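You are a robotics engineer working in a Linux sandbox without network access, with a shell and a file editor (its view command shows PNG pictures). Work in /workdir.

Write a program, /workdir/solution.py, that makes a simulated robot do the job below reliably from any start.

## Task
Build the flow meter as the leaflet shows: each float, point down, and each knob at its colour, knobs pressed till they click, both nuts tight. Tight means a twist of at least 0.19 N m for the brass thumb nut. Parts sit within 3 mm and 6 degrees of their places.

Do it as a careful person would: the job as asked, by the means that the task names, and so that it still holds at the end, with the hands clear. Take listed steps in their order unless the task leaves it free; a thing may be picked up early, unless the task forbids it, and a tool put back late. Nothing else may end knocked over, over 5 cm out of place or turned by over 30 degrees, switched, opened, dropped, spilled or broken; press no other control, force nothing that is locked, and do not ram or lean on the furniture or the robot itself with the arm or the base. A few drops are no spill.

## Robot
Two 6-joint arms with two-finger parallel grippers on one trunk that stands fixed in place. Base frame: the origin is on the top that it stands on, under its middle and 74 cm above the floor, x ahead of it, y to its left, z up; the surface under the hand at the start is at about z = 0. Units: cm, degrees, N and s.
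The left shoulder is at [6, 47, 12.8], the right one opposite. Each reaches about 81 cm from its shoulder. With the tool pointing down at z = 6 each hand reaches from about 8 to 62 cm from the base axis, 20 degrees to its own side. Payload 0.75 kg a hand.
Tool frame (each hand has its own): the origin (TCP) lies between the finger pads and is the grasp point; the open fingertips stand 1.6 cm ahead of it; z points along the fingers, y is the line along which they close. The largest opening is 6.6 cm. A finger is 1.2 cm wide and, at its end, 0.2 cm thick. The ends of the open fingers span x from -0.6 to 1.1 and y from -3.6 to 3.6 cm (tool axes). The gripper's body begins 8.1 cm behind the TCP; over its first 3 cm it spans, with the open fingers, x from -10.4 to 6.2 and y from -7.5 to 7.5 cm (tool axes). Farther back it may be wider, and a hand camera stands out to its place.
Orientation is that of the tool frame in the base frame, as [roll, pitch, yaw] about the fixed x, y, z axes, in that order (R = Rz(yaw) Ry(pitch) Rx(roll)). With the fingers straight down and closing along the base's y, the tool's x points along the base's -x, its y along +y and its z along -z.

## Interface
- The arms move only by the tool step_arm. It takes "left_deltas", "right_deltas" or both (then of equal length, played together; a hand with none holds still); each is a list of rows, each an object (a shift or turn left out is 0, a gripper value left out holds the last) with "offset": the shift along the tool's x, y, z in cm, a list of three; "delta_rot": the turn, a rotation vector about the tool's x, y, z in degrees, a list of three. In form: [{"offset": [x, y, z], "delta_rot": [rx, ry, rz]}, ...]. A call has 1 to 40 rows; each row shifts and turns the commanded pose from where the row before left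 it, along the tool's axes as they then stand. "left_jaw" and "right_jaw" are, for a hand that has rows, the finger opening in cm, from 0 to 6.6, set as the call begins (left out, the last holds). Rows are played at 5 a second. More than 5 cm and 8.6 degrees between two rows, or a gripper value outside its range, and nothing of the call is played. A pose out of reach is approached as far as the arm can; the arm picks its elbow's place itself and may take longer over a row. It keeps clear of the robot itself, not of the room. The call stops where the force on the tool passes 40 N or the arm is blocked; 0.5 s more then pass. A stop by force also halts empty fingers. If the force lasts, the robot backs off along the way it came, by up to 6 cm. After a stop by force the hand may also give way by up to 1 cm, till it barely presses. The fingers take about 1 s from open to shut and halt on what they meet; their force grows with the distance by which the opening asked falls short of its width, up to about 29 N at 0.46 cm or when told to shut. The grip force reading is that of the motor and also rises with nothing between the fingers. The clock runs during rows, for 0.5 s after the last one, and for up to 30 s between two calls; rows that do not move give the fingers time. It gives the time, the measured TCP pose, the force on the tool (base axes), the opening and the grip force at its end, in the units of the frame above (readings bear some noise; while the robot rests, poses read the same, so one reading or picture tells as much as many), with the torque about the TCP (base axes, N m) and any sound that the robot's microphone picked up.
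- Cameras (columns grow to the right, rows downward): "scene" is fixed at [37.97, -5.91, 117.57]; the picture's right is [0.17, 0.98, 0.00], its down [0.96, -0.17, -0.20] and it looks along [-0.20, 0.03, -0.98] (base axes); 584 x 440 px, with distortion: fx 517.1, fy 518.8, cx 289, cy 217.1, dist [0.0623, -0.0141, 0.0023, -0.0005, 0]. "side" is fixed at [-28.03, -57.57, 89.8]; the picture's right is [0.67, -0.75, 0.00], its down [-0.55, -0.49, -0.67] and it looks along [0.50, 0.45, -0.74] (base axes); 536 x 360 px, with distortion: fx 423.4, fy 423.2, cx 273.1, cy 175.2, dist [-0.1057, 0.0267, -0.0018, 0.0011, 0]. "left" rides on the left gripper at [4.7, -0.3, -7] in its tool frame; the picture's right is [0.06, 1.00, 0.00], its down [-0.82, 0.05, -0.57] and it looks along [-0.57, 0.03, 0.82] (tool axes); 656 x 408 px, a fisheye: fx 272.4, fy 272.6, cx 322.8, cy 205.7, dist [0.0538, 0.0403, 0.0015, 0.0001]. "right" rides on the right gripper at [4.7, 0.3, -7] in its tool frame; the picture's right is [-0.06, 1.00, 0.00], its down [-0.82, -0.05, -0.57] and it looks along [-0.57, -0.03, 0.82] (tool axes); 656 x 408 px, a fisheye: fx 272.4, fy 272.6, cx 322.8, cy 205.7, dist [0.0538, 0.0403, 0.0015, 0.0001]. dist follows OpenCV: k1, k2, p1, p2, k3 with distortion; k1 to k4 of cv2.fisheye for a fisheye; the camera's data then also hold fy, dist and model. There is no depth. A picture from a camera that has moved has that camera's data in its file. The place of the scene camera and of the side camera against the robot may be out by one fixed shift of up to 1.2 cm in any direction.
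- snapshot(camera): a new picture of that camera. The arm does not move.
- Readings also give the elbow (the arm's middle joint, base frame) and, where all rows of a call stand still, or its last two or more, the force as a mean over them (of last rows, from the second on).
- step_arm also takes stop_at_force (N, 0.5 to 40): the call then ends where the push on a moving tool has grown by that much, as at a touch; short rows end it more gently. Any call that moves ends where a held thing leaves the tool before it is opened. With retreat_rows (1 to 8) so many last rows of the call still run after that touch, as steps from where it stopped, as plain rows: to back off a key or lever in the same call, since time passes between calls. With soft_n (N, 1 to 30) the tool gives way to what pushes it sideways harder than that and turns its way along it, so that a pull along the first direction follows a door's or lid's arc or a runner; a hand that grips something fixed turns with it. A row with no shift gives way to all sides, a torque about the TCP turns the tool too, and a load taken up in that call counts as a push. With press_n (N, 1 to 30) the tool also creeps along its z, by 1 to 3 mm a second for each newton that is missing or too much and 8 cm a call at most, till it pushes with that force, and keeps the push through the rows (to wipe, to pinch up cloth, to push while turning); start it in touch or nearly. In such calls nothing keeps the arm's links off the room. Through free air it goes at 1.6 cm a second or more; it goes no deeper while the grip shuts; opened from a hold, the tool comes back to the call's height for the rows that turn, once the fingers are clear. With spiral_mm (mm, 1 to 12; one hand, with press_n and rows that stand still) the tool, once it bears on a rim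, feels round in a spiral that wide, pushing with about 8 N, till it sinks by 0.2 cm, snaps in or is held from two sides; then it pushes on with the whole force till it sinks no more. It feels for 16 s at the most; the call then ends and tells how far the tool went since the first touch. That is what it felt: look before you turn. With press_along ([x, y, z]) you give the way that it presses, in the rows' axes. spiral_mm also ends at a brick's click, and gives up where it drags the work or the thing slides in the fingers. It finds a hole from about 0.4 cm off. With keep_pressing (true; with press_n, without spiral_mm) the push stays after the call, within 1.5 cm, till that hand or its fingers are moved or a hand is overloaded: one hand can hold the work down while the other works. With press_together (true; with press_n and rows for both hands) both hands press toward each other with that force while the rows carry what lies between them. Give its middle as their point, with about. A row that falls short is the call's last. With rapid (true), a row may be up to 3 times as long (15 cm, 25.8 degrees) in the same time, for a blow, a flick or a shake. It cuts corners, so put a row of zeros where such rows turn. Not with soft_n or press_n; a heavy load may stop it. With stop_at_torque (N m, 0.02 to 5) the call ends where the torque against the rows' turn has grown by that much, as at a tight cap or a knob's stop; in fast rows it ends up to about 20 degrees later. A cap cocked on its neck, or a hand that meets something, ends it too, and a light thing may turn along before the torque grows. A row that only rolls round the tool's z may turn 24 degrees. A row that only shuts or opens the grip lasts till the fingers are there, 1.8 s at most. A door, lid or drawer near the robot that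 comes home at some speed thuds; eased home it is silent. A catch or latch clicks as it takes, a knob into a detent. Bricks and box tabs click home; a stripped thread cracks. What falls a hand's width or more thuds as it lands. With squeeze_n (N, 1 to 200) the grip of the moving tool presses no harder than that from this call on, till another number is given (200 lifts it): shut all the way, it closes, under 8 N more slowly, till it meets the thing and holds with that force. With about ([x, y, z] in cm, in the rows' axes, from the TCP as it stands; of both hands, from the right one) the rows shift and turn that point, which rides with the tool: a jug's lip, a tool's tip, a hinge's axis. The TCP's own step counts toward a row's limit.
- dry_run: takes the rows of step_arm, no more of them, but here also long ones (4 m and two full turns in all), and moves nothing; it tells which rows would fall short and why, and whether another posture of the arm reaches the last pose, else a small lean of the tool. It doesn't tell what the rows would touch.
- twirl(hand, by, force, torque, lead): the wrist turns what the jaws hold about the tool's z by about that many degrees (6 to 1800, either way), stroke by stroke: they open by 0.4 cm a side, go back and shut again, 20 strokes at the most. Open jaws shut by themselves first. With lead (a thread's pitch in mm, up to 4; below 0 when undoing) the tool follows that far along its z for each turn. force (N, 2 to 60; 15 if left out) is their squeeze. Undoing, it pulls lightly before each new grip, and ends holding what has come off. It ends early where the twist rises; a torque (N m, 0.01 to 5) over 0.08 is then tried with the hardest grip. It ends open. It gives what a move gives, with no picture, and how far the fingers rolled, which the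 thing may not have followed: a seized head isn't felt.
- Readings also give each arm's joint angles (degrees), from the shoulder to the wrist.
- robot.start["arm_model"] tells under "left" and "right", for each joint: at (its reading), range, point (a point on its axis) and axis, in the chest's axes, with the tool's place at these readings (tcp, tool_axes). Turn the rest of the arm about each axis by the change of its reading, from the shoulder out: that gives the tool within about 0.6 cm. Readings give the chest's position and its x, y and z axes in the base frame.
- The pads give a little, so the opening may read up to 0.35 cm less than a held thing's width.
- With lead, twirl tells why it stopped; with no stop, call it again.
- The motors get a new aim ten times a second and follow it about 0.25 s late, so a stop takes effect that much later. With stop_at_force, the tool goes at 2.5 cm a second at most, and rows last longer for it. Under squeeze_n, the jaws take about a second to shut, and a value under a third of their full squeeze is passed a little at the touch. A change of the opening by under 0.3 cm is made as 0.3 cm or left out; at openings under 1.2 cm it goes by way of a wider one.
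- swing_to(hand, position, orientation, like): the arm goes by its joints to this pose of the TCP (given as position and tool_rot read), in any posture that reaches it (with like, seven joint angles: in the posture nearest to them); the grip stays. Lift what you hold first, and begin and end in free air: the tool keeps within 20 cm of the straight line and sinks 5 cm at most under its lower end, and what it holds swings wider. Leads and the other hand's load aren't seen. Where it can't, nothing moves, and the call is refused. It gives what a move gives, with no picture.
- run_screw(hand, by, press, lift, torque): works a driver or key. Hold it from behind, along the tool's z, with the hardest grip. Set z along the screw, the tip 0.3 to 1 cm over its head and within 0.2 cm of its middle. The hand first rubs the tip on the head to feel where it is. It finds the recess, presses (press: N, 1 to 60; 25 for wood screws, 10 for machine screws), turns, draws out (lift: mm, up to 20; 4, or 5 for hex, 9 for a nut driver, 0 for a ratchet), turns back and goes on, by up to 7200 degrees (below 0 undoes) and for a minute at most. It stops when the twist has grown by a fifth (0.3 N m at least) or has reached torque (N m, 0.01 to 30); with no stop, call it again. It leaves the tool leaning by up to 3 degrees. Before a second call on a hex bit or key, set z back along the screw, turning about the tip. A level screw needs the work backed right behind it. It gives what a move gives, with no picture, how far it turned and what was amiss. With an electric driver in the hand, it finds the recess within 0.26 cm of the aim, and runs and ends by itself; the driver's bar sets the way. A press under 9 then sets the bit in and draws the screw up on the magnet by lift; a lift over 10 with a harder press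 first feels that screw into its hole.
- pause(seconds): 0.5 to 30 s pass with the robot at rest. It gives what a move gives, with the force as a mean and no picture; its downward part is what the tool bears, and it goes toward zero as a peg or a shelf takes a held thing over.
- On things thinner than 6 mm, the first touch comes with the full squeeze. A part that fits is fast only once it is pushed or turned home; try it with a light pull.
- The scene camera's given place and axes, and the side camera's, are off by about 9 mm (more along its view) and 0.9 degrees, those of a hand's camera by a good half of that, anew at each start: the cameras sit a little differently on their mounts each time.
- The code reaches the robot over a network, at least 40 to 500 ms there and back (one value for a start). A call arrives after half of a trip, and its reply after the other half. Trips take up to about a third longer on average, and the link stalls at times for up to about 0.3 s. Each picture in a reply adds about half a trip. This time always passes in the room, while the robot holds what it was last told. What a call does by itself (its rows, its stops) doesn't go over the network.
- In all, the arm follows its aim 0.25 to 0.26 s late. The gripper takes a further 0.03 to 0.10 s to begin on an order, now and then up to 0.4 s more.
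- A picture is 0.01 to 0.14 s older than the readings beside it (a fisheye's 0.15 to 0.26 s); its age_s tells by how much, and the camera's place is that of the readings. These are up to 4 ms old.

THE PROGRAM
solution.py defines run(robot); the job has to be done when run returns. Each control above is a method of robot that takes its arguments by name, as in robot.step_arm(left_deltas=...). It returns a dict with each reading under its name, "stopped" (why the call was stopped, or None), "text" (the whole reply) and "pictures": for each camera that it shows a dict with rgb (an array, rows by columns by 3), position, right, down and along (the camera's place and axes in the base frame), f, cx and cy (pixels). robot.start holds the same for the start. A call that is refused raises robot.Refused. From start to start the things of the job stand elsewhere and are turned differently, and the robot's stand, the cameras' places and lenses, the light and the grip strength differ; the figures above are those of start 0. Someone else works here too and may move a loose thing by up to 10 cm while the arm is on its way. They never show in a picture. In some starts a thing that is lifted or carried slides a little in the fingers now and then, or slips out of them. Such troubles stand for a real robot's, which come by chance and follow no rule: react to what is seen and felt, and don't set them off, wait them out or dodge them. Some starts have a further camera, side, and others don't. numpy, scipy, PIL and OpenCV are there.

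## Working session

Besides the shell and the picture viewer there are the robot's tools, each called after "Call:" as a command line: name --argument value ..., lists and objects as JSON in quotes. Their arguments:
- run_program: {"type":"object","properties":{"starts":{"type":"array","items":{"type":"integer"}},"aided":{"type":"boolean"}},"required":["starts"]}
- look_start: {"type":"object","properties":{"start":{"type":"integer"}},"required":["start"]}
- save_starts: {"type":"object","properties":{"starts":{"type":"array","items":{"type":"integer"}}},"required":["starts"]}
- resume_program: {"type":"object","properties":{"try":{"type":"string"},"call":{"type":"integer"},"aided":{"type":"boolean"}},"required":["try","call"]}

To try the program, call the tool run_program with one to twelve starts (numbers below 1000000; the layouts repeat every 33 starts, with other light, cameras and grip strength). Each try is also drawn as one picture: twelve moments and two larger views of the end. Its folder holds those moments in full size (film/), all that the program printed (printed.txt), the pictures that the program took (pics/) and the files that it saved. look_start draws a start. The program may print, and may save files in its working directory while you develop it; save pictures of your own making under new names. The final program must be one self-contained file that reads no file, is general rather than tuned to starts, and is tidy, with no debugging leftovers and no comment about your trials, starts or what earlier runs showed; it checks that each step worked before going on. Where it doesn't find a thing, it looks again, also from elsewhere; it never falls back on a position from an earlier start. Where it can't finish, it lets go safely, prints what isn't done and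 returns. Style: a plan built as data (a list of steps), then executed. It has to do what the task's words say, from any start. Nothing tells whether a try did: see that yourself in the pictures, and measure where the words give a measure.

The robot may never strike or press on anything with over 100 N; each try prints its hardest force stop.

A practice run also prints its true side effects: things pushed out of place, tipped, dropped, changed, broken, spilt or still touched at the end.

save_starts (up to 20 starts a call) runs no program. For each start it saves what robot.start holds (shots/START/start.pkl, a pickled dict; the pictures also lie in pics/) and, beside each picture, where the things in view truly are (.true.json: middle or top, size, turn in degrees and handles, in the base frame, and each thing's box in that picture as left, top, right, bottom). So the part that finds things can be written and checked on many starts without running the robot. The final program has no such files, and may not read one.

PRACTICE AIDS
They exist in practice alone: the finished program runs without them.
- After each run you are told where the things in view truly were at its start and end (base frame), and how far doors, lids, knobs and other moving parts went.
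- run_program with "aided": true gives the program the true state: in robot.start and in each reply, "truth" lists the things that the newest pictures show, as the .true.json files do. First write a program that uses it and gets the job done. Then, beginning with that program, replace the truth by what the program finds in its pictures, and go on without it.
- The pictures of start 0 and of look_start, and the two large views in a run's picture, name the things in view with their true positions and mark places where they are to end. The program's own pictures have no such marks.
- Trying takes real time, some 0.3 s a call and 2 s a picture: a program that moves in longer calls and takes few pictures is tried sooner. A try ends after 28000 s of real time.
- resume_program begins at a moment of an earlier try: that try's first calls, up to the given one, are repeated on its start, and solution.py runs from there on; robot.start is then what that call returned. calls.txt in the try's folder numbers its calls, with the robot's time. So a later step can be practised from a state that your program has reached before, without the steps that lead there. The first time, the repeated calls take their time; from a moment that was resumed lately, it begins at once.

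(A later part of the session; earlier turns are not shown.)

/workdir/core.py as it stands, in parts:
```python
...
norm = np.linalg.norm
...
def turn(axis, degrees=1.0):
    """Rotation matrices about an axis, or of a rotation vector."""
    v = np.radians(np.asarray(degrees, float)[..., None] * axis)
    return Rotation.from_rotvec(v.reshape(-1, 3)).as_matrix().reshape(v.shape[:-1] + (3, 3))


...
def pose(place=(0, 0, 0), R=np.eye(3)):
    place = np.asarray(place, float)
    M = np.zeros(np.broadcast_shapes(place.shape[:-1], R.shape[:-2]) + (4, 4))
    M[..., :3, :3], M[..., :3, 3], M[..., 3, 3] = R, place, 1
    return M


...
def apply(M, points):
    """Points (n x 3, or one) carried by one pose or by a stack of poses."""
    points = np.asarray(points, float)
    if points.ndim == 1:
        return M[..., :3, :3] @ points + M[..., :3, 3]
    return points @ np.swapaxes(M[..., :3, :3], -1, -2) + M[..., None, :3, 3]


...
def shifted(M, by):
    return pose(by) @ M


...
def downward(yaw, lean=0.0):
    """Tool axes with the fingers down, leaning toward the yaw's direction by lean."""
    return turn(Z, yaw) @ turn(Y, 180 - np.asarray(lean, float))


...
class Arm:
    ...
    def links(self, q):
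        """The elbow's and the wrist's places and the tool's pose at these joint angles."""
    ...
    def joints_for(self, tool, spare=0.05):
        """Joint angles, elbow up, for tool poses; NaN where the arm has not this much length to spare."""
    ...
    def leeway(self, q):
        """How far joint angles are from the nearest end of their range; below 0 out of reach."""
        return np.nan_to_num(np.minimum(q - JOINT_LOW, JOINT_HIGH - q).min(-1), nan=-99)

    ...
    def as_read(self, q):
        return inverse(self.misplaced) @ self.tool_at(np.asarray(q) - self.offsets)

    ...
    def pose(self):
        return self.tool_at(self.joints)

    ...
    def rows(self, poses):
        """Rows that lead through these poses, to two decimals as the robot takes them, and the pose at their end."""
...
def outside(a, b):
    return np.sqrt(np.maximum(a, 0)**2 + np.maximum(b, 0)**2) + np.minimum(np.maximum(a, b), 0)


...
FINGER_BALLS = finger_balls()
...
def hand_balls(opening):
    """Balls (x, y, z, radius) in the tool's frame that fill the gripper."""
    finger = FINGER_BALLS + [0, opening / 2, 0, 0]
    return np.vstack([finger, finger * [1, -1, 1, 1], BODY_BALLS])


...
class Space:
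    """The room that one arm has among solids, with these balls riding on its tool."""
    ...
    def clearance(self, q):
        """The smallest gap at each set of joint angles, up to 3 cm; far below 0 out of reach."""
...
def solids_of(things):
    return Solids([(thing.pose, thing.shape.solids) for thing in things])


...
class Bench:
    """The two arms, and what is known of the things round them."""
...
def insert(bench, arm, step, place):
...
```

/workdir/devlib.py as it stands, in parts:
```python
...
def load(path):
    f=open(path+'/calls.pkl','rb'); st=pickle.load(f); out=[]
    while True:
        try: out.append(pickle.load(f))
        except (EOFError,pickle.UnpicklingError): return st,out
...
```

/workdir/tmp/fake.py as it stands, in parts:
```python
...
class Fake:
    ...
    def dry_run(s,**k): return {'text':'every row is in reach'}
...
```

```bash
cd /workdir && cat src/80_skills.py
```

```text
# ---------------------------------------------------------------- seeing parts from the hand

@dataclass
class Load:
    """A held part, its pose in the tool's frame, and the opening at which it is held."""
    part: Thing
    pose: np.ndarray
    width: float


def rack_of(bench, part):
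    return next(rack for rack in bench.things if any(shape is part.shape for shape, _ in RACKED.get(rack.shape, ())))


def locate(bench, view, part, shift, least):
    """A resting part's pose as one picture shows it. One that stands in a rack is located by the rack."""
    hiders = solids_of(bench.standing(part))
    if part.state == "racked":
        rack = rack_of(bench, part)
        found = fit(rack.shape, rack.pose, [view], play_of((shift, shift, 0.05), (0.1, 0.1, 1)), solids_of(bench.standing(rack)), 300)
        log(f"  rack {found.support:.2f}/{found.count:.0f} {twist_of(inverse(rack.pose) @ found.pose)}")
        if found.support > 0.55:
            guess = found.pose @ inverse(rack.pose) @ part.pose
            found = fit(part.shape, guess, [view], play_of((0.05, 0.05, 0.03), 1), hiders)
            log(f"  {part.shape.name} {found.support:.2f}/{found.count:.0f} {twist_of(inverse(part.pose) @ found.pose)}")
            return found.pose if found.count else guess
    found = fit(part.shape, part.pose, [view], resting_play(part.shape, part.pose, shift, 3), hiders, 300)
    log(f"  {part.shape.name} {found.support:.2f}/{found.count:.0f} {twist_of(inverse(part.pose) @ found.pose)}", part, found.pose)
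    if found.support < least:
        raise Lost(f"the {part.shape.name} is not where it was")
    return found.pose if found.support > 0.4 else part.pose


def centred(shape, grip):
    """A part's pose in the tool's frame once the pads have set it straight between them."""
    across = unit(Y - grip[:3, 2] * grip[1, 2]) if shape.is_round else grip[:3, 0] * np.sign(grip[1, 0])
    straight = pose(PAD, turn(np.cross(across, Y), np.degrees(1))) @ pose(-PAD) @ grip
    return shifted(straight, -straight[1, 3] * Y)


def sight_load(bench, view, arm):
    """Corrects the held part's pose in the tool's frame; it may have slid down or swung between the pads."""
    load, hiders = arm.load, solids_of(bench.standing())
    feel_load(arm)
    if load.part.shape is PLATE:  # seen edge on, it shows neither slide nor swing
        return
    down = unit(-view.tool[2, :3] * [1, 0, 1])
    plumb = pose(PAD, np.array([np.cross(Y, down), Y, down]).T)
    shape = replace(STOPPER, paint=ANY) if load.part.shape is STOPPER else load.part.shape  # dark in the hand's shadow

    def fitted(slid, along, swing, tries):
        grip = shifted(load.pose, slid * down)
        spread = play_of((0.08, 0.04, along), (0.3, swing, 0.3), inverse(grip) @ plumb)
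        return fit(shape, view.tool @ grip, [view], spread, hiders, tries)

    near = fitted(0, 0.06, 1.5, 300)
    far = max((fitted(slid, 0.25, 3, 600) for slid in (-0.5, 0, 0.5, 1, 1.5)), key=lambda f: f.score)
    for found in (near, far):
        log(f"  load {found.support:.2f}/{found.count:.0f} {twist_of(inverse(view.tool @ plumb) @ found.pose @ inverse(load.pose) @ plumb)} w {arm.opening}", load.part, found.pose)
    found = far if far.score > near.score + 0.1 else near
    if found.support > 0.45:
        load.pose = inverse(view.tool) @ found.pose


def has_slipped(arm):
    return arm.opening < 0.3 * arm.load.width


def feel_load(arm):
    if has_slipped(arm):
        raise Lost(f"the {arm.load.part.shape.name} has slipped out of the fingers")


def sight_meter_again(bench, view):
    """The correction that takes the meter to where this picture shows it."""
    hiders = solids_of([*bench.standing(bench.meter), *bench.held(*bench.arms)])
    found = fit(METER, bench.meter.pose, [view], play_of(0.12 if view.arm.load else 0.25, 0.3), hiders, 300)
    log(f"  meter {found.support:.2f}/{found.count:.0f} {twist_of(inverse(bench.meter.pose) @ found.pose)}")
    return found.pose @ inverse(bench.meter.pose) if found.support > 0.5 else pose()


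# ---------------------------------------------------------------- picking and placing

TIP = np.array([0.2, 0, FINGERTIP])


def raised(arm, tool, height):
    """Joint angles for a tool pose lifted by a height."""
    q = arm.joints_for(shifted(tool, height * Z))
    if arm.leeway(q) < 0:
        raise Trouble(f"the {arm.side} arm can't reach")
    return q


def rise(bench, arm, least=1.0):
    """Lifts the hand straight up till it is clear, with what it holds or with the fingers shut."""
    heights = np.arange(least, 16, 0.5)
    q = arm.joints_for(pose(heights[:, None] * Z) @ arm.pose)
    balls = np.vstack([bench.balls(arm), hand_balls(arm.opening if arm.load else 0)])
    gaps = np.where(arm.leeway(q) > 2, bench.space(arm, balls, added=[CLUTTER]).clearance(q), -9)
    if gaps.max() > -9:
        enough = min(gaps.max() - 0.01, 2.0 if arm.load else 1.0)
        arm.slide(shifted(arm.pose, heights[np.argmax(gaps > enough)] * Z), learn=0)


def pick(bench, move):
    part, arm = move.part, move.arm
    part.pose = move.start
    bench.travel(arm, raised(arm, part.pose @ inverse(move.grip), LIFT), move.opening)
    part.pose = locate(bench, bench.look(arm), part, 0.3, 0.45)
    goal = part.pose @ inverse(move.grip)
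    arm.slide(shifted(goal, 1.5 * Z))
    arm.settle(shifted(goal, 1.5 * Z), 0.2)
    arm.slide(goal, step=0.4)
    arm.settle(goal, 0.12)
    part.pose = locate(bench, bench.look(arm), part, 0.15, 0.2)
    arm.grip(0)
    log(f"  grip off {twist_of(inverse(move.grip) @ inverse(arm.pose) @ part.pose)} width {arm.opening} force {arm.reply[arm.side + '_gripper_force']}")
    if arm.opening < 0.12:
        raise Lost(f"the grip missed the {part.shape.name}")
    part.state, arm.load = "held", Load(part, centred(part.shape, inverse(arm.pose) @ part.pose), arm.opening)
    arm.slide(shifted(arm.pose, LIFT * Z))
    sight_load(bench, bench.look(arm), arm)
    if bench.space(arm, bench.balls(arm)).clearance(arm.joints[None])[0] < 0.3:
        rise(bench, arm)


def height_over(arm, goal):
    """How far the held part is above a pose."""
    return (arm.pose @ arm.load.pose)[2, 3] - goal[2, 3]


def over(arm, goal, height):
    """The tool's pose that holds the part at a height above a pose."""
    return shifted(goal, height * Z) @ inverse(arm.load.pose)


def suited(bench, arm, place):
    """The place, turned as suits the present grip best."""
    part = arm.load.part
    costs = put_costs(bench, arm, part, place, arm.load.pose[None])[0]
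    if not np.isfinite(costs).any():
        raise Trouble(f"the {part.shape.name} is held awkwardly")
    return replace(place, pose=alike(part.shape, place.pose)[costs.argmin()])


def line_up(bench, arm, place):
    """Brings the held part down over its place by stages; gives the place as the hand's camera sees it."""
    bench.travel(arm, raised(arm, over(arm, place.pose, 0), place.entry + 2.5))
    for height in (1.0, 0.3):
        view, grip = bench.look(arm), arm.load.pose
        sight_load(bench, view, arm)
        if norm(twist_of(inverse(grip) @ arm.load.pose) / [0.3, 0.3, 0.3, 4, 4, 4]) > 1:
            return line_up(bench, arm, suited(bench, arm, place))
        goal = (sight_meter_again(bench, view) if place.entry else pose()) @ place.pose
        arm.slide(over(arm, goal, place.entry + height), step=0.4)
    return goal


def enter(bench, arm, goal, entry):
    """Sets the part's foot into or over what takes it."""
    depth = min(entry, 0.75)
    for attempt in range(6):
        arm.settle(over(arm, goal, entry + 0.25), 0.06, arm.load.pose[:3, 3])
        report(arm, goal, "settled")
        arm.slide(over(arm, goal, entry - depth), step=0.3, learn=0)
        if height_over(arm, goal) > entry - 0.55 * depth:
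            arm.push(-2.5 * Z, arm.load.pose[:3, 3], 0.15)
        report(arm, goal, "plunged")
        if height_over(arm, goal) > entry - 0.55 * depth and attempt % 3 == 2:
            arm.send([arm.command], press_n=8, spiral_mm=3)
            report(arm, goal, "spiral")
        if height_over(arm, goal) < entry - 0.55 * depth:
            return
        arm.slide(over(arm, goal, entry + 0.8), learn=0)
        sight_load(bench, bench.look(arm), arm)
    raise Trouble(f"the {arm.load.part.shape.name} does not go in")


def press_home(bench, arm, goal, forces):
    """Takes the part the rest of the way down, and pushes it with these forces (N) in turn."""
    foot = arm.load.pose[:3, 3]
    if height_over(arm, goal) > 0.5:
        arm.slide(over(arm, goal, 0.1), learn=0)
    for force in forces:
        arm.push(-force * Z, foot, 0.2)
        report(arm, goal, f"push {force}")
    arm.push(-1 * Z, foot)
    if abs(height_over(arm, goal)) > 0.45:
        sight_load(bench, bench.look(arm), arm)
    if abs(height_over(arm, goal)) > 0.45:
        raise Trouble(f"the {arm.load.part.shape.name} does not come to rest on its seat")


def let_go(arm, where, state, aside=(0, 0, 0)):
    part = arm.load.part
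    feel_load(arm)
    step = arm.joints_for(shifted(arm.pose, aside)) - arm.joints
    arm.play([arm.corrected(arm.command) + step + SLACK * np.clip(step / 0.1, -1, 1)], release_opening(part.shape))
    part.pose, part.state, arm.load = where, state, None


def set_down(bench, arm, place):
    """Stands or lays the held part on the mat."""
    goal = line_up(bench, arm, place)
    arm.settle(over(arm, goal, 0.25), 0.15)
    arm.slide(over(arm, goal, -0.05), step=0.2, learn=0)
    arm.push(-1.5 * Z, arm.load.pose[:3, 3], max(height_over(arm, goal), 0))
    report(arm, goal, "down")
    let_go(arm, goal, "loose")
    rise(bench, arm)


def insert(bench, arm, step, place):
    goal = line_up(bench, arm, place)
    enter(bench, arm, goal, place.entry)
    if step.pushes:
        press_home(bench, arm, goal, step.pushes)
    report(arm, goal, "release")
    let_go(arm, goal @ inverse(place.pose) @ step.seat_in(bench.meter), "released", place.aside)
    rise(bench, arm)


def report(arm, seat, what):
    heard = [line for line in arm.reply["text"].splitlines() if line.startswith(("heard", "the ", "stopped"))]
    rel = twist_of(inverse(seat) @ arm.pose @ arm.load.pose)[:5] if arm.load else apply(inverse(seat) @ arm.pose, TIP)
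    log(f"  {what} {rel} F {arm.reply[arm.side + '_contact_force']} {arm.opening} {heard or ''}")


# ---------------------------------------------------------------- the backing plate

def post_witness(bench, witness, where):
    """Sends a free hand to where its camera has the back of the plate at this pose, or else its face, in view."""
    options = postures_facing(witness, apply(where, 2.5 * Z), np.arange(0, 61, 10.0), np.arange(18, 34, 3.0))
    space = bench.space(witness, hand_balls(0), added=[Thing(PLATE, where), CLUTTER])
    options = options[space.clearance(options) > 2.8]
    if not len(options):
        raise Trouble("the free hand can't get a view of the slot")
    rays = (inverse(bench.meter.pose) @ witness.tool_at(options) @ witness.mount)[:, :3, 3] - (SLOT_X, 0, DECK)
    back, up = unit(rays[:, :2])[:, 0], unit(rays)[:, 2]
    best = np.argmin(np.abs(np.maximum(back, -0.5 * back) - 0.68) + np.abs(up - 0.52) + norm(rays, axis=1) / 100
                     + np.abs(options[:, 3]) / 500)
    log(f"  witness {len(options)} {options[best]} ray {rays[best]}")
    bench.travel(witness, options[best], 0)


def sight_plate(bench, arm, skew):
    """Corrects the held plate's pose by the other hand's camera, to which the meter seems moved by skew."""
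    view = bench.look(bench.other(arm))
    feel_load(arm)
    guess, hiders = skew @ arm.pose @ arm.load.pose, solids_of(bench.standing())
    spread = play_of((0.1, 0.1, 0.3), (2.5, 0.4, 0.4), pose(apply(inverse(arm.load.pose), PAD)))
    near, far = (fit(PLATE, shifted(guess, -slid * Z), [view], spread, hiders, 1500) for slid in (0, 0.9))
    found = far if far.score > near.score + 0.05 else near
    log(f"  plate {found.support:.2f}/{found.count:.0f} {twist_of(inverse(guess) @ found.pose)}", arm.load.part, inverse(skew) @ found.pose)
    if found.support > 0.4:
        arm.load.pose = inverse(skew @ arm.pose) @ found.pose


def left_corner(bench, arm):
    """The held plate's lower left corner in the meter's frame."""
    corners = apply(inverse(bench.meter.pose) @ arm.pose @ arm.load.pose, [(0, -7, 0), (0, 7, 0)])
    return corners[corners[:, 1].argmax()]


def slot_in(bench, arm, step, place):
    """Sets the slanted plate's low corner into the slot and draws it to the slot's end, so that the rest falls in."""
    back, left = bench.meter.pose[:3, :2].T
    bench.travel(arm, raised(arm, over(arm, place.pose, 0), place.entry + 2.5))
    post_witness(bench, bench.other(arm), place.pose)
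    skew = sight_meter_again(bench, bench.look(bench.other(arm)))
    for behind, short in ((0, 0.35), (0, 0.35), (-0.1, 0.5), (0.1, 0.5), (-0.2, 0.35), (0.2, 0.35)):
        start = shifted(place.pose, behind * back - short * left)
        sight_plate(bench, arm, skew)
        arm.slide(over(arm, start, place.entry + 0.5), step=0.4)
        sight_plate(bench, arm, skew)
        arm.settle(over(arm, start, place.entry + 0.25), 0.06, arm.load.pose[:3, 3])
        log(f"  settled {left_corner(bench, arm)}")
        arm.slide(over(arm, start, -0.15), step=0.3, learn=0)
        sight_plate(bench, arm, skew)
        log(f"  plunged {left_corner(bench, arm)}")
        if left_corner(bench, arm)[2] < DECK - 0.35:
            break
        arm.slide(shifted(arm.pose, 1.5 * Z), learn=0)
    else:
        raise Trouble("the backing plate does not go into its slot")
    for draw in (0.4, 0.65, 0.9):
        if left_corner(bench, arm)[1] < 7.2:
            arm.slide(over(arm, shifted(place.pose, draw * left), -0.15), step=0.3, learn=0)
            log(f"  drawn {left_corner(bench, arm)}")
    let_go(arm, step.seat_in(bench.meter), "released", place.aside)
    rise(bench, arm)


def leans_back(bench, arm, plate):
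    post_witness(bench, arm, plate.pose)
    view = bench.look(arm)
    seat = sight_meter_again(bench, view) @ plate.pose
    spread, hiders = play_of((0.05, 0.08, 0.05), (0.3, 1, 0.3)), solids_of(bench.standing(plate))
    found = max((fit(PLATE, seat @ pose(R=turn(Y, lean)), [view], spread, hiders, 400) for lean in (0, 3)), key=lambda f: f.score)
    log(f"  lean {found.support:.2f}/{found.count:.0f} {twist_of(inverse(seat) @ found.pose)}", plate, plate.pose @ inverse(seat) @ found.pose)
    return found.support > 0.4 and twist_of(inverse(seat) @ found.pose)[4] > 1.5


def nudge(bench, arm, plate, depth):
    """Brings the shut fingertips from behind to a depth within where the plate's back is when it stands upright."""
    back, balls = plate.pose[:3, 0], hand_balls(0)
    yaw, lean, roll, y = grid(np.arange(105, 256, 15), np.arange(30, 71, 10), np.arange(0, 360, 15), (-5.5, 0, 5.5))
    tools = plate.pose @ pose(X + y[:, None] * Y + 7 * Z, downward(yaw, lean) @ turn(Z, roll)) @ pose(-TIP)
    gaps = (solids_of([plate]).distance(apply(tools, balls[:, :3]), 9.0) - balls[:, 3]).min(1)
    tools = (pose(-(gaps + depth)[:, None] * back) @ tools)[gaps > 0.52]
    q = arm.joints_for(np.array([shifted(tools, 1.5 * back), tools]))
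    room = bench.space(arm, balls, [plate]).clearance(np.where(arm.leeway(q)[..., None] > 4, q, np.nan)).min(0)
    best = np.argmax(np.minimum(room, 0.8) - np.nan_to_num(np.abs(q[0, :, 3:]) @ [1, 0, 0.3]) / 300)
    if room[best] < 0.2:
        raise Trouble("no hand can get at the backing plate")
    bench.travel(arm, q[0, best], 0)
    for away in (0.8, 0.4, 0):
        arm.slide(shifted(tools[best], away * back), step=0.2)
    log(f"  nudge room {room[best]:.2f} {q[0, best]} {(arm.pose - tools[best])[:3, 3]} {apply(inverse(plate.pose) @ arm.pose, TIP)}")
    arm.slide(shifted(tools[best], 2 * back))


def stand_upright(bench, plate):
    """Looks whether the plate has come to lean back in its slot, and if so tips it forward."""
    arm = min(bench.arms, key=lambda arm: norm(arm.shoulder - plate.middle))
    bench.park(bench.other(arm))
    for depth in (0.0, 0.15, 0.3, 0.45):
        if not leans_back(bench, arm, plate):
            return
        nudge(bench, arm, plate, depth)
    raise Trouble("the backing plate leans back in its slot")


# ---------------------------------------------------------------- pressing knobs and tightening nuts

def hand_over(bench, part, height, opening, leans):
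    """The arm, and its joint angles, that best put the fingertips at a height on a placed part's axis."""
    grips = pose(FINGERTIP * Z) @ inverse(pose(height * Z, downward(0, leans)))
    costs = np.array([hold_costs(bench, arm, part, Place(part.pose), grips, opening, 2.5) for arm in bench.arms])
    if not np.isfinite(costs).any():
        raise Trouble(f"no hand can get at the {part.shape.name}")
    k, g, s = np.unravel_index(costs.argmin(), costs.shape)
    bench.park(bench.other(bench.arms[k]))
    return bench.arms[k], alike(part.shape, part.pose)[s] @ inverse(grips[g])


def click(bench, knob):
    """Presses a knob with the shut fingertips till it is heard to click."""
    arm, tool = hand_over(bench, knob, knob.shape.height + 0.6, 0, np.arange(-45, 46, 7.5))
    tool = shifted(tool, apply(tool, FINGERTIP * Z) - apply(tool, TIP))
    bench.travel(arm, raised(arm, tool, 1.2), 0)
    arm.settle(tool, 0.15, TIP)
    arm.sounds.clear()
    for force in (6, 16, 22, 26, 30, 34, 38, 42):
        arm.push(-force * Z, TIP, 0.5 if force < 10 else 0)
        report(arm, knob.pose, f"press {force}")
        if arm.sounds:
            break
    rise(bench, arm)
    if not arm.sounds:
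        raise Trouble(f"the {knob.shape.name} does not click")


STROKE = 140  # to either side of the wrist's middle
PITCH = 0.1
BEARING_TWIST, TIGHT_TWIST, AIMED_TWIST = 0.08, 0.19, 0.24  # N m


def tighten(bench, nut):
    """Runs a nut down its rod in strokes of the wrist, and goes on in small steps once it bears."""
    arm, tool = hand_over(bench, nut, 0.75, pick_opening(NUT), [0])
    tool = arm.tool_at(arm.joints_for(tool) * (1 - ROLL) - STROKE * ROLL)
    bench.travel(arm, raised(arm, tool, 2.5), pick_opening(NUT))
    seen = sight_nut(bench, arm, nut)
    tool[:2, 3] = seen[:2]
    arm.slide(tool, step=0.4)
    free_turn = 360 * (seen[2] - nut.pose[2, 3] - 0.13) / PITCH
    frictions, twists, bearing_grips = [0.09] * 3, [0.0] * 3, 0
    for _ in range(16):
        arm.settle(tool, 0.08)
        arm.grip(0)
        small_steps = 0
        if free_turn > 2 * STROKE:
            frictions.append(arm.roll(2 * STROKE))
            free_turn -= 2 * STROKE
        while arm.joints[5] < STROKE - 5 and small_steps < 10 and sorted(twists)[-3] < AIMED_TWIST:
            bearing = max(twists[-4:]) > BEARING_TWIST
            small_steps += bearing
            twists.append(arm.roll(min(5 if bearing else 35, STROKE - arm.joints[5])) - np.median(frictions))
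        arm.grip(pick_opening(NUT))
        log(f"  stroke {arm.joints[5]:.0f} {frictions[3:]} {np.round(twists[-14:], 2)} {apply(inverse(nut.pose) @ arm.pose, FINGERTIP * Z)}")
        bearing_grips += small_steps > 6
        if sorted(twists)[-3] >= AIMED_TWIST or bearing_grips == 5:
            break
        arm.roll(-STROKE - arm.joints[5])
    rise(bench, arm, 2.0)
    if sight_nut(bench, arm, nut)[2] > nut.pose[2, 3] + 0.2 or sorted(twists)[-3] < TIGHT_TWIST:
        raise Trouble("a nut does not come tight")


def sight_nut(bench, arm, nut):
    guess = shifted(nut.pose, 0.3 * Z)
    found = fit(NUT, guess, [bench.look(arm)], play_of((0.12, 0.12, 0.35), 0.5), solids_of(bench.standing(nut)), 600)
    log(f"  nut {found.support:.2f}/{found.count:.0f} {found.pose[:3, 3] - nut.pose[:3, 3]}", nut, found.pose)
    if found.support < 0.4:
        nut.state = "loose"
        raise Lost("a nut is not on its rod")
    return found.pose[:3, 3]
```

```bash
cd /workdir && cat src/90_plan.py src/95_run.py; cat devlib.py; cat build.py
```

```text
# ---------------------------------------------------------------- the plan

@dataclass
class Step:
    """A part, its seat in the meter's frame, and the skills that put it there and finish it.

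    The part first meets the meter at entry above its seat, and is pushed home
    with each of the pushes (N). If fall is given, it is let go that much above
    the seat, turned by slant, while the hand steps back by aside. Till it is
    finished it may stand proud of its seat.
    """
    shape: Shape
    seat: tuple
    entry: float
    pushes: tuple = ()
    put: Callable = insert
    finish: Callable = None
    fall: float = 0.0
    slant: tuple = (0, 0, 0)
    aside: float = 0.0
    proud: float = 0.0

    def seat_in(self, meter):
        return meter.pose @ pose(self.seat)

    def is_seated(self, part, meter):
        off = part.middle - apply(self.seat_in(meter), self.shape.middle)
        return part.shape is self.shape and tilt_of(part.pose) < 5 and norm(off[:2]) < 0.38 and off[2] < 0.35 + self.proud

    def place(self, meter):
        release = meter.pose @ pose(np.add(self.seat, self.fall * Z), turn(np.array(self.slant)))
        return Place(release, self.entry - self.fall, self.aside * meter.pose[:3, 0])


TUBE_FOOT = DECK - 1.5
TUBE_TOP = TUBE_FOOT + TUBE.height
PLATE_SEAT = (SLOT_X, 0, DECK - 1.1)
BAR_FOOT = DECK + SLEEVE.height - 0.1
NUT_FOOT = BAR_FOOT + BAR.height
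FIRMLY = (5, 12, 16)

PLAN = (
    [Step(KNOBS[colour], (KNOB_X, y, DECK - 0.6), 1.1, (5,), finish=click, proud=0.6) for colour, y in COLOUR_Y.items()]
    + [Step(SLEEVE, (0, y, DECK - 0.05), ROD_TOP - DECK + 0.05, FIRMLY) for y in (ROD_Y, -ROD_Y)]
    + [Step(TUBE, (0, y, TUBE_FOOT), 1.5, FIRMLY) for y in COLOUR_Y.values()]
    + [Step(FLOATS[colour], (0, y, TUBE_FOOT), TUBE.height, fall=8.0) for colour, y in COLOUR_Y.items()]
    + [Step(STOPPER, (0, y, TUBE_TOP - 0.88), 0.88, FIRMLY) for y in COLOUR_Y.values()]
    + [Step(PLATE, PLATE_SEAT, 1.6, put=slot_in, fall=0.8, slant=(-4, 1.5, 0), aside=0.25)]
    + [Step(BAR, (0, 0, BAR_FOOT), ROD_TOP - BAR_FOOT, (5, 8))]
    + [Step(NUT, (0, y, NUT_FOOT), ROD_TOP - NUT_FOOT, finish=tighten, fall=0.6, proud=0.6)
       for y in (ROD_Y, -ROD_Y)]
    + [Step(PLATE, PLATE_SEAT, 1.6, finish=stand_upright)])


# ---------------------------------------------------------------- carrying out the plan

ATTEMPTS = 9


def fetch(bench, shape, place, whim):
    """Takes a part into a hand that can bring it to its place; gives that arm."""
    for _ in range(4):
        parts = [part for part in bench.things if part.shape is shape and part.state in ("loose", "racked")]
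        if not parts:
            raise Lost(f"no {shape.name} is to be seen")
        in_the_way = [part for part in parts if norm((part.pose - place.pose)[:2, 3]) < 1.5]
        move = choose_move(bench, in_the_way or parts, place, whim)
        log(f"{shape.name} {move.arm.side} cost {move.cost:.1f} final {move.is_final} lean {180 - tilt_of(move.start @ inverse(move.grip)):.0f} {180 - tilt_of(move.place.pose @ inverse(move.grip)):.0f} at {move.part.middle} opening {move.opening:.1f}")
        pick(bench, move)
        if move.is_final:
            return move.arm
        set_down(bench, move.arm, move.place)
    raise Trouble(f"no good grip on the {shape.name} is found")


def looks_at(bench, arm, part):
    """Pictures of a placed part, one at a time: from where the hand is, then from the meter's front or back."""
    yield bench.look(bench.other(arm) if part.shape is PLATE else arm)
    postures = postures_round(bench, arm, part.middle, 8)
    for q in sorted(postures, key=lambda q: -abs((inverse(bench.meter.pose) @ arm.tool_at(q) @ arm.mount)[0, 3] - SLOT_X))[:3]:
        bench.travel(arm, q)
        yield bench.look(arm)


def check_seat(bench, arm, step, part):
    hiders = solids_of([thing for thing in bench.standing(part) if thing.shape is not TUBE])
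    spread = play_of((0.1, 0.1, 0.3), 1.5) if part.shape.is_round else play_of((0.1, 0.25, 0.3), (2.5, 1.5, 1))
    best = UNSEEN
    for view in looks_at(bench, arm, part):
        found = fit(part.shape, part.pose, [view], spread, hiders, 600)
        log(f"  seat {found.support:.2f}/{found.count:.0f} {twist_of(inverse(part.pose) @ found.pose)}", part, found.pose)
        if found.support > 0.42 and found.count > 6:
            if step.is_seated(Thing(part.shape, found.pose), bench.meter):
                part.state = "placed"
                return
            best = max(best, found, key=lambda f: f.score)
    if best.count:
        part.pose, part.state = best.pose, "loose"
        raise Trouble(f"the {part.shape.name} does not sit in its place")
    part.state = "missing"
    raise Lost(f"the {part.shape.name} is not to be seen in its place")


def clear_hands(bench):
    """Lifts both hands clear after a mishap; tells whether one has lost what it held."""
    dropped = False
    for arm in bench.arms:
        arm.rest()
        if arm.load and has_slipped(arm):
            arm.load.part.state, arm.load, dropped = "missing", None, True
        if not arm.load and 0.12 < arm.opening and arm.jaw == 0:
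            arm.grip(arm.opening + 1)
        rise(bench, arm, 0.5)
    return dropped


def put_aside(bench, arm):
    """Sets what the hand holds down on the mat."""
    part = arm.load.part
    for stop in stops_for(bench, part, False) + stops_for(bench, part, True):
        if np.isfinite(put_costs(bench, arm, part, stop, arm.load.pose[None])).any():
            return set_down(bench, arm, suited(bench, arm, stop))
    raise Trouble(f"there is no room to put the {part.shape.name} down")


def recover(bench, step, mishap, attempt):
    """Gets ready for another attempt at a step; gives its part if that has found its seat by itself."""
    if clear_hands(bench) or isinstance(mishap, Lost):
        look_again(bench, attempt, [(step.shape, step.seat_in(bench.meter))])
        for part in bench.things:
            if part.state == "loose" and step.is_seated(part, bench.meter):
                part.pose, part.state = step.seat_in(bench.meter), "placed"
                return part
    for arm in bench.arms:
        if arm.load and step.shape is not PLATE:
            costs = put_costs(bench, arm, arm.load.part, step.place(bench.meter), arm.load.pose[None])
            if attempt % 3 == 0 or costs.min() > 4 * EASY:
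                put_aside(bench, arm)
    return None


def carry_out(bench, step):
    place, mishap = step.place(bench.meter), None
    part = next((part for part in bench.things if part.state == "placed" and step.is_seated(part, bench.meter)), None)
    for attempt in range(ATTEMPTS):
        try:
            if mishap:
                part = recover(bench, step, mishap, attempt) or part
            if part is None or part.state not in ("released", "placed"):
                arm = next((arm for arm in bench.arms if arm.load), None) or fetch(bench, step.shape, place, 2 * attempt)
                part = arm.load.part
                step.put(bench, arm, step, suited(bench, arm, place))
            if part.state == "released":
                check_seat(bench, arm, step, part)
            if step.finish:
                step.finish(bench, part)
            return
        except (Trouble, bench.robot.Refused) as trouble:
            print(f"{step.shape.name}: {trouble}")
            log(f"TROUBLE {step.shape.name}: {trouble}")
            mishap = trouble
    raise Trouble(mishap)


def get_to_know(bench):
    for attempt in range(3):
        try:
            return explore(bench, attempt)
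        except (Trouble, bench.robot.Refused) as trouble:
            print(f"survey: {trouble}")
    raise Trouble("the table could not be surveyed")


def withdraw(bench):
    """Leaves both hands empty and out of the way."""
    for arm in bench.arms:
        try:
            if arm.load:
                clear_hands(bench)
            if arm.load:
                put_aside(bench, arm)
            rise(bench, arm, 0.5)
            bench.park(arm)
        except (Trouble, bench.robot.Refused) as trouble:
            print(f"withdrawing: {trouble}")


def run(robot):
    bench, left = Bench(robot), list(PLAN)
    try:
        get_to_know(bench)
        while left:
            carry_out(bench, left[0])
            left.pop(0)
    except Trouble as trouble:
        print(f"Stopped, because {trouble}. Not done: {', '.join(step.shape.name for step in left)}.")
    withdraw(bench)
"""dev only: records all robot calls so that a run can be looked into afterwards"""
import pickle, traceback, sys, time, numpy as np
class Recorder:
    def __init__(s,robot):
        s._r=robot; s.start=robot.start; s.Refused=robot.Refused; s.n=0; s._f=open('calls.pkl','wb'); pickle.dump(robot.start,s._f); s.last=robot.start; s.base=0; s.truth=robot.start.get('truth')
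    def __getattr__(s,name):
        def call(**kw):
            s.n+=1
            try: r=getattr(s._r,name)(**kw)
            except s.Refused as e: pickle.dump((name,kw,str(e)),s._f); s._f.flush(); raise
            pickle.dump((name,kw,r),s._f); s._f.flush(); s.last=r if 'time_s' in r else s.last; s.truth=r.get('truth'); return r
        return call
    def __reduce__(s): return (type(None),())
def load(path):
    f=open(path+'/calls.pkl','rb'); st=pickle.load(f); out=[]
    while True:
        try: out.append(pickle.load(f))
        except (EOFError,pickle.UnpicklingError): return st,out
class Replay:
    class Refused(Exception): pass
    class End(BaseException): pass
    def __init__(s,path,stop=None): s.start,s.calls=load(path); s.n=0; s.stop=stop or len(s.calls); s.last=s.start
    def __getattr__(s,name):
        def call(**kw):
            if s.n>=s.stop: raise s.End()
            nm,k,r=s.calls[s.n]; s.n+=1
            if nm!=name: raise s.End(f'diverged at {s.n}: {name} for {nm}')
            if isinstance(r,str): raise s.Refused(r)
            s.last=r; return r
        return call
    def __reduce__(s): return (type(None),())
def guarded(f,*a):
    try: return f(*a)
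    except Exception:
        t=traceback.format_exc(); open('error.txt','w').write(t); print('CRASH',' | '.join(l.strip() for l in t.splitlines()[-7:] if not set(l.strip())<=set('^~ ')))
def save_state(bench,extra=None):
    import core
    r=bench.robot; n=r.n+getattr(r,'base',0); t=r.last['time_s']
    names={id(v):v.name for v in shapes_of(core)}
    class P(pickle.Pickler):
        def persistent_id(s,o): return names.get(id(o))
    with open('state_%.1f.pkl'%t,'wb') as f: P(f).dump((bench,extra,n))
    print('[state call %d t %.0f]'%(n,t))
def shapes_of(core):
    L=[v for v in vars(core).values() if isinstance(v,core.Shape)]
    return L+list(core.KNOBS.values())+list(core.FLOATS.values())
def read_state(path,robot=None):
    import core
    names={v.name:v for v in shapes_of(core)}
    class U(pickle.Unpickler):
        def persistent_load(s,k): return names[k]
    bench,extra,n=U(open(path,'rb')).load(); bench.robot=robot
    for a in bench.arms: a.robot=robot
    if robot is not None: robot.base=n
    return bench,extra
def resume_state(robot):
    import glob,os,re
    t=robot.start['time_s']
    if t<1: return None
    k=re.search(r'start(\d+)',os.getcwd()).group(1); best=None
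    for f in sorted(glob.glob('/workdir/runs/*_start%s/state_*.pkl'%k)):
        if abs(float(f.split('state_')[1][:-4])-t)<1.5:
            b,e=read_state(f,robot); d=max(np.abs(np.array(robot.start[a.side+'_position'])-a.reading[:3,3]).max() for a in b.arms)
            if best is None or d<=best[0]: best=(d,f)
    print('resumed',best); b,e=read_state(best[1],robot)
    for a in b.arms: a.read(robot.start)
    return b,e

def dev_run(G,robot):
    """runs the program of globals G with a recorder, a log file with the truth beside estimates, and saved states"""
    import types,os,re,glob
    rec=Recorder(robot); f=open('log.txt','w'); B=[]; t0=time.time(); ns=types.SimpleNamespace(**G)
    def log(text,part=None,where=None):
        if part is not None and B and B[0].meter is not None:
            m=B[0].meter.pose[:3,3]; off=m-np.array([round((m[0]-2)/5)*5+2,round(m[1]/5)*5,0]); c=G['apply'](where,part.shape.middle)-off*[1,1,0]
            w=part.shape.name.split(); T=[t for t in rec.truth or [] if all(x in t['name'] for x in w) and 'holder' not in t['name']]
            if T:
                t=min(T,key=lambda t:np.linalg.norm(c-t['centre'])); text+=' | err %s tilt %.0f/%s'%(np.round(c-t['centre'],2),G['tilt_of'](where),t.get('tilt'))
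        f.write('%4d %5.0f %s\n'%(rec.n+rec.base,rec.last['time_s'],text)); f.flush()
    G['log']=log
    names={v.name:v for v in shapes_of(ns)}; ids={id(v):k for k,v in names.items()}
    class P(pickle.Pickler):
        def persistent_id(s,o): return ids.get(id(o))
        def reducer_override(s,o):
            if isinstance(o,type) and G.get(o.__name__) is o: return (_cls,(o.__name__,))
            return NotImplemented
    class U(pickle.Unpickler):
        def persistent_load(s,k): return names[k]
    _G.update(G)
    def carry_out(bench,step):
        k=[i for i,s in enumerate(G['PLAN']) if s is step][0]
        with open('state_%.1f.pkl'%rec.last['time_s'],'wb') as g: P(g).dump((bench,k,rec.n+rec.base))
        log('STEP %d real %.0f'%(k,time.time()-t0)); G['_carry_out'](bench,step)
    G['carry_out']=carry_out
    init=G['Bench'].__init__
    def init2(s,r): init(s,r); B.append(s)
    G['Bench'].__init__=init2
    def go():
        if robot.start['time_s']<1: return G['_run'](rec)
        k=re.search(r'start(\d+)',os.getcwd()).group(1); best=None
        for p in sorted(glob.glob('/workdir/runs/*_start%s/state_*.pkl'%k)):
            if abs(float(p.split('state_')[1][:-4])-robot.start['time_s'])<4:
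                try: b,e,n=U(open(p,'rb')).load()
                except Exception: continue
                d=max(np.abs(np.array(robot.start[a.side+'_position'])-a.reading[:3,3]).max() for a in b.arms)
                if best is None or d<=best[0]: best=(d,p,b,e,n)
        d,p,b,e,rec.base=best; print('resumed',round(d,2),p[-30:]); b.robot=rec; B.append(b)
        for a in b.arms: a.robot=rec; a.read(robot.start)
        if 'dev_main' in G: return G['dev_main'](b,e)
        for step in G['PLAN'][e:G.get('LAST',99)]: carry_out(b,step)
        G["withdraw"](b)
    guarded(go); log('END real %.0f'%(time.time()-t0))
_G={}
def _cls(name): return _G[name]
def load_state(path):
    import core; _G.update(vars(core)); names={v.name:v for v in shapes_of(core)}
    class U(pickle.Unpickler):
        def persistent_load(s,k): return names[k]
    return U(open(path,'rb')).load()
import glob,sys,re
src=''.join(open(f).read() for f in sorted(glob.glob('/workdir/src/*.py')))
open('/workdir/core.py','w').write(src)
if 'dev' in sys.argv: open('/workdir/solution.py','w').write(src+'\n\n'+open('/workdir/tmp/tail.py').read())
if 'final' in sys.argv:
    src=re.sub(r'\n\ndef log\(.*\n.*\n','',src)
    src=re.sub(r'\n\ndef report\(.*\n(    .*\n)+','',src)
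    src=re.sub(r' *for .*:\n *log\(.*\n(?! {8,})','',src)
    src=re.sub(r'(?m)^ *(log|report)\(.*\n','',src)
    compile(src,'solution.py','exec'); open('/workdir/solution.py','w').write(src)
```

```bash
cd /workdir && cat > tmp/q1.py <<'E'
import sys; sys.path.insert(0,'/workdir')
import devlib, numpy as np
st,calls=devlib.load('runs/031_start16')
n=0
for i,(nm,kw,r) in enumerate(calls):
    if nm=='dry_run' and 'short' in r['text']:
        n+=1
        if n<5 or n%12==0: print(i,r['text'][:700].replace('\n',' | '))
print(n)
E
python3 tmp/q1.py; cat tmp/tail.py; cat tmp/drop_tail.py
```

```text
123 left hand would fall short: row 2 (row 2: the arm would meet the robot's body; short by 1.2 cm and 0.0 degrees; no clear posture reaches the last pose from here; it does with the tool turned by [-7.0, 13.0, 1.0] degrees about the base axes)
124 left hand would fall short: row 2 (row 2: the arm would meet the robot's body; short by 4.8 cm and 0.0 degrees; no clear posture reaches the last pose from here; it does with the tool turned by [-3.0, 15.0, 1.0] degrees about the base axes)
125 left hand would fall short: row 2 (row 2: the arm would meet the robot's body; short by 1.1 cm and 0.0 degrees; no clear posture reaches the last pose from here; it does with the tool turned by [-10.0, 11.0, 1.0] degrees about the base axes)
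126 left hand would fall short: row 1, 2 (row 1: the arm would meet the robot's body; short by 0.6 cm and 1.0 degrees; no clear posture reaches the last pose from here; it does with the tool turned by [1.0, 30.0, 3.0] degrees about the base axes)
134 left hand would fall short: row 1, 2 (row 1: the arm would meet the robot's body; short by 0.4 cm and 1.0 degrees; no clear posture reaches the last pose from here; it does with the tool turned by [-7.0, 29.0, 0.0] degrees about the base axes)
164 left hand would fall short: row 1, 2 (row 1: the arm would meet the robot's body; short by 11.9 cm and 72.0 degrees; no clear posture reaches the last pose from here; it does with the tool turned by [1.0, 15.0, 2.0] degrees about the base axes)
300 left hand would fall short: row 1, 2 (row 1: joint 6 at its end (1 is at the shoulder); short by 25.2 cm and 154.0 degrees; another posture of the arm reaches the last pose)
38
import sys, time; sys.path.insert(0,'/workdir')
import devlib
np.set_printoptions(precision=2,suppress=True,linewidth=200)
_run,_carry_out=run,carry_out
def run(robot):
    devlib.dev_run(globals(),robot)
def _drops(rec):
    bench=Bench(rec); get_to_know(bench); rng=np.random.default_rng(int(abs(rec.start['left_position'][0])*100)); gone=[]
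    for k,step in enumerate(PLAN[:18]):
        try:
            parts=[p for p in bench.things if p.shape is step.shape and p.state in ('loose','racked') and p not in gone]
            if not parts: continue
            move=choose_move(bench,parts,step.place(bench.meter),0); gone.append(move.part); pick(bench,move); arm=move.arm; part=move.part
            if rng.random()<.4:
                arm.slide(shifted(arm.pose,-rng.uniform(0,2.5)*Z)); path=arm.divide([arm.joints,raised(arm,arm.pose,2)],1,3)
            else:
                way=bench.space(arm,bench.balls(arm),added=[CLUTTER]).route(arm.joints,raised(arm,over(arm,move.place.pose,0),move.place.entry+2.5))
                path=arm.divide([arm.joints,*way],3.5,6.5,True); n=int(rng.uniform(.05,.75)*len(path))+1
                arm.follow(path[:n]); path=path[n:n+3]
            at=apply(arm.pose@arm.load.pose,part.shape.middle)
            arm.play(path+arm.sag,min(arm.opening+.6,6.6),stop_at_force=40); arm.rest(2); part.state,arm.load='missing',None
            log(f'DROP {part.shape.name} at {at} {arm.sounds}'); arm.sounds.clear(); rise(bench,arm)
        except Trouble as t:
            log(f'TROUBLE {t}'); clear_hands(bench)
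    for a in bench.arms: bench.park(a)
    rec.snapshot(camera='scene')
    G=globals(); G['_carry_out']=lambda b,s: None; carry_out(bench,PLAN[0])
    for un in (0,1):
        for arm in bench.arms:
            bench.park(bench.other(arm)); sweep(bench,arm,un)
    for a in bench.arms: bench.park(a)
_run=_drops
```

```bash
cd /workdir && python3 build.py && cp core.py solution.py && cat >> solution.py <<'E'

def run(robot):
    import pickle
    bench=Bench(robot); rng=np.random.default_rng(0); out=[]
    arm=bench.arms[0]
    while len(out)<700:
        r=rng.uniform(10.5,22); b=rng.uniform(-120,30)
        place=arm.shoulder*[1,1,0]+r*turn(Z,b)@X+rng.choice([1.5,2,2,3,8])*Z
        R=downward(rng.uniform(-180,180),rng.uniform(0,45))@turn(Z,rng.uniform(-180,180))
        tool=pose(place,R); q=arm.joints_for(tool)
        if arm.leeway(q)<2: continue
        mid=(arm.joints+q)/2
        t=robot.dry_run(**arm.rows(arm.as_read(np.array([mid,arm.joints_for(shifted(tool,3*Z)) if np.isfinite(arm.joints_for(shifted(tool,3*Z))).all() else q,q])))[0])['text']
        out.append((q,tool,t))
    pickle.dump(out,open('dry.pkl','wb'))
    print(sum('body' in t for _,_,t in out),sum('no clear' in t for _,_,t in out))
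E
```

```text
(no output)
```

Call:
run_program --starts '[16]' --aided true

```text
start 16: the program ran to its end; ended at 120 s after 700 calls; force stops 0; side effects: none; picture: runs/032_start16/film.png
truly, at the start (base frame, cm): flow tube middle [36.4, 37.2, 5.1], turned -111.0 degrees; red float middle [28.5, 40.3, 1.1], turned -171.0 degrees; outlet stopper middle [38.7, -17.0, 2.3], turned 30.0 degrees; flow tube middle [34.4, 32.1, 5.1], turned -111.0 degrees; yellow float middle [36.1, 27.4, 1.1], turned 23.0 degrees; outlet stopper middle [8.6, -3.8, 2.3], turned 10.0 degrees; flow tube middle [32.4, 27.0, 5.1], turned -111.0 degrees; blue float middle [21.2, 50.5, 1.1], turned 66.0 degrees; outlet stopper middle [39.1, 9.4, 2.3], turned 125.0 degrees; spacer sleeve middle [30.0, -8.2, 4.9], turned -90.0 degrees; spacer sleeve middle [30.0, -25.8, 4.9], turned -90.0 degrees; backing plate middle [33.8, -17.0, 5.3], turned -90.0 degrees; head bar middle [13.4, -12.3, 0.8], turned 172.0 degrees; red valve knob middle [16.8, 14.1, 0.9], turned 82.0 degrees; yellow valve knob middle [18.4, 43.3, 0.9], turned -93.0 degrees; blue valve knob middle [10.0, 34.3, 0.9], turned -23.0 degrees
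truly, at the end (base frame, cm): flow tube middle [36.4, 37.2, 5.1], turned -111.0 degrees; red float middle [28.5, 40.3, 1.1], turned -171.0 degrees; outlet stopper middle [38.7, -17.0, 2.3], turned 30.0 degrees; flow tube middle [34.4, 32.1, 5.1], turned -111.0 degrees; yellow float middle [36.1, 27.4, 1.1], turned 23.0 degrees; outlet stopper middle [8.6, -3.8, 2.3], turned 10.0 degrees; flow tube middle [32.4, 27.0, 5.1], turned -111.0 degrees; blue float middle [21.2, 50.5, 1.1], turned 66.0 degrees; outlet stopper middle [39.1, 9.4, 2.3], turned 125.0 degrees; spacer sleeve middle [30.0, -8.2, 4.9], turned -90.0 degrees; spacer sleeve middle [30.0, -25.8, 4.9], turned -90.0 degrees; backing plate middle [33.8, -17.0, 5.3], turned -90.0 degrees; head bar middle [13.4, -12.3, 0.8], turned 172.0 degrees; red valve knob middle [16.8, 14.1, 0.9], turned 82.0 degrees; yellow valve knob middle [18.4, 43.3, 0.9], turned -93.0 degrees; blue valve knob middle [10.0, 34.3, 0.9], turned -23.0 degrees
274 268
```

```bash
cd /workdir && cat > tmp/q2.py <<'E'
import sys,pickle; sys.path.insert(0,'/workdir')
from core import *
np.set_printoptions(precision=2,suppress=True,linewidth=200)
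out=pickle.load(open('runs/032_start16/dry.pkl','rb'))
class R: start=pickle.load(open('shots/16/start.pkl','rb'))
b=Bench(R); arm=b.arms[0]
q=np.array([o[0] for o in out]); tool=np.array([o[1] for o in out]); bad=np.array(['no clear' in o[2] for o in out])
foot=solids_of(b.fixed[2:5])
gap=Space(arm,foot,hand_balls(3)).clearance(q)
for lo,hi in zip(np.arange(-4,3.1,.5),np.arange(-3.5,3.6,.5)):
    m=(gap>=lo)&(gap<hi); print(lo,m.sum(),bad[m].sum())
el,wr,_=arm.links(q)
rw=norm((wr-arm.shoulder)[:,:2],axis=1); rt=norm((tool[:,:3,3]-arm.shoulder)[:,:2],axis=1)
m=gap>0.5
print('free by my model',m.sum(),bad[m].sum())
for nm,v in (('rw',rw),('rt',rt),('q2',q[:,1]),('q3',q[:,2]),('q5',q[:,4]),('z',tool[:,2,3])):
    e=np.percentile(v[m],np.arange(0,101,10)); print(nm,e,[int(bad[m&(v>=a)&(v<c)].sum()) for a,c in zip(e,e[1:])])
pickle.dump((q,tool,bad,gap),open('tmp/dry.pkl','wb'))
E
python3 tmp/q2.py
```

```text
-4.0 2 1
-3.5 2 2
-3.0 5 4
-2.5 15 13
-2.0 17 15
-1.5 23 18
-1.0 39 35
-0.5 36 31
0.0 35 26
0.5 22 14
1.0 38 30
1.5 31 22
2.0 38 16
2.5 36 16
3.0 353 17
free by my model 518 115
rw [12.22 15.41 17.09 18.21 19.23 20.6  21.71 23.04 24.83 27.73 34.47] [29, 26, 17, 14, 8, 10, 7, 4, 0, 0]
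rt [10.59 14.45 15.25 16.39 17.27 18.16 19.06 19.96 20.55 21.37 22.  ] [35, 28, 18, 11, 10, 3, 3, 5, 2, 0]
q2 [-39.94 -25.75 -21.16 -17.09 -14.28 -11.05  -8.31  -4.85  -0.87   5.19  18.51] [11, 28, 21, 15, 10, 10, 9, 6, 5, 0]
q3 [118.91 133.89 140.   143.06 145.08 147.11 149.14 151.36 153.26 156.26 162.83] [0, 1, 3, 3, 10, 8, 8, 20, 28, 33]
q5 [22.37 43.07 46.45 49.89 54.79 58.06 61.42 64.97 69.58 76.33 93.25] [15, 13, 15, 12, 18, 11, 10, 6, 8, 7]
z [1.5 1.5 2.  2.  2.  2.  3.  3.  8.  8.  8. ] [0, 25, 0, 0, 0, 54, 0, 22, 0, 0]
```

```bash
cd /workdir && cat >> tmp/q2.py <<'E'
from scipy.optimize import differential_evolution
balls=hand_balls(6.6); P=apply(tool,balls[:,:3])-arm.shoulder*[1,1,0]; rad=balls[:,3]; nf=2*len(FINGER_BALLS)
rho=np.hypot(P[...,0],P[...,1])
def model(v):
    R1,h1,R2,h2,ex=v
    d=np.minimum(outside(rho-R1,P[...,2]-h1),outside(rho-R2,P[...,2]-h2))-rad
    d[:,:nf]-=ex
    return d.min(1)
f=lambda v:(1/(1+np.exp(np.clip(model(v)*np.where(bad,-1,1)/.3,-30,30)))).sum()
r=differential_evolution(f,[(5,16),(0,12),(3,14),(8,30),(-2,2)],seed=0,maxiter=40,popsize=10); print(r.x,r.fun); d=model(r.x)
for lo in np.arange(-3,4,.5):
    m=(d>=lo)&(d<lo+.5); print(lo,m.sum(),bad[m].sum())
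print((d>=4).sum(),bad[d>=4].sum())
bear=np.degrees(np.arctan2(*(tool[:,:3,3]-arm.shoulder)[:,1::-1].T))
for lo in range(-120,30,15):
    m=(bear>=lo)&(bear<lo+15); print(lo,m.sum(),(bad&(d>0)&m).sum(),(~bad&(d<0)&m).sum())
E
python3 tmp/q2.py | tail -27
```

```text
z [1.5 1.5 2.  2.  2.  2.  3.  3.  8.  8.  8. ] [0, 25, 0, 0, 0, 54, 0, 22, 0, 0]
[ 5.   11.83 10.04  8.22  1.12] 52.810815172288144
-3.0 29 29
-2.5 23 23
-2.0 34 34
-1.5 23 23
-1.0 48 42
-0.5 50 34
0.0 37 12
0.5 40 1
1.0 40 1
1.5 46 0
2.0 32 0
2.5 31 0
3.0 29 0
3.5 42 0
127 0
-120 68 0 2
-105 67 2 2
-90 77 0 4
-75 59 1 3
-60 73 0 4
-45 66 5 1
-30 70 1 0
-15 73 0 2
0 75 1 4
15 72 4 0
```

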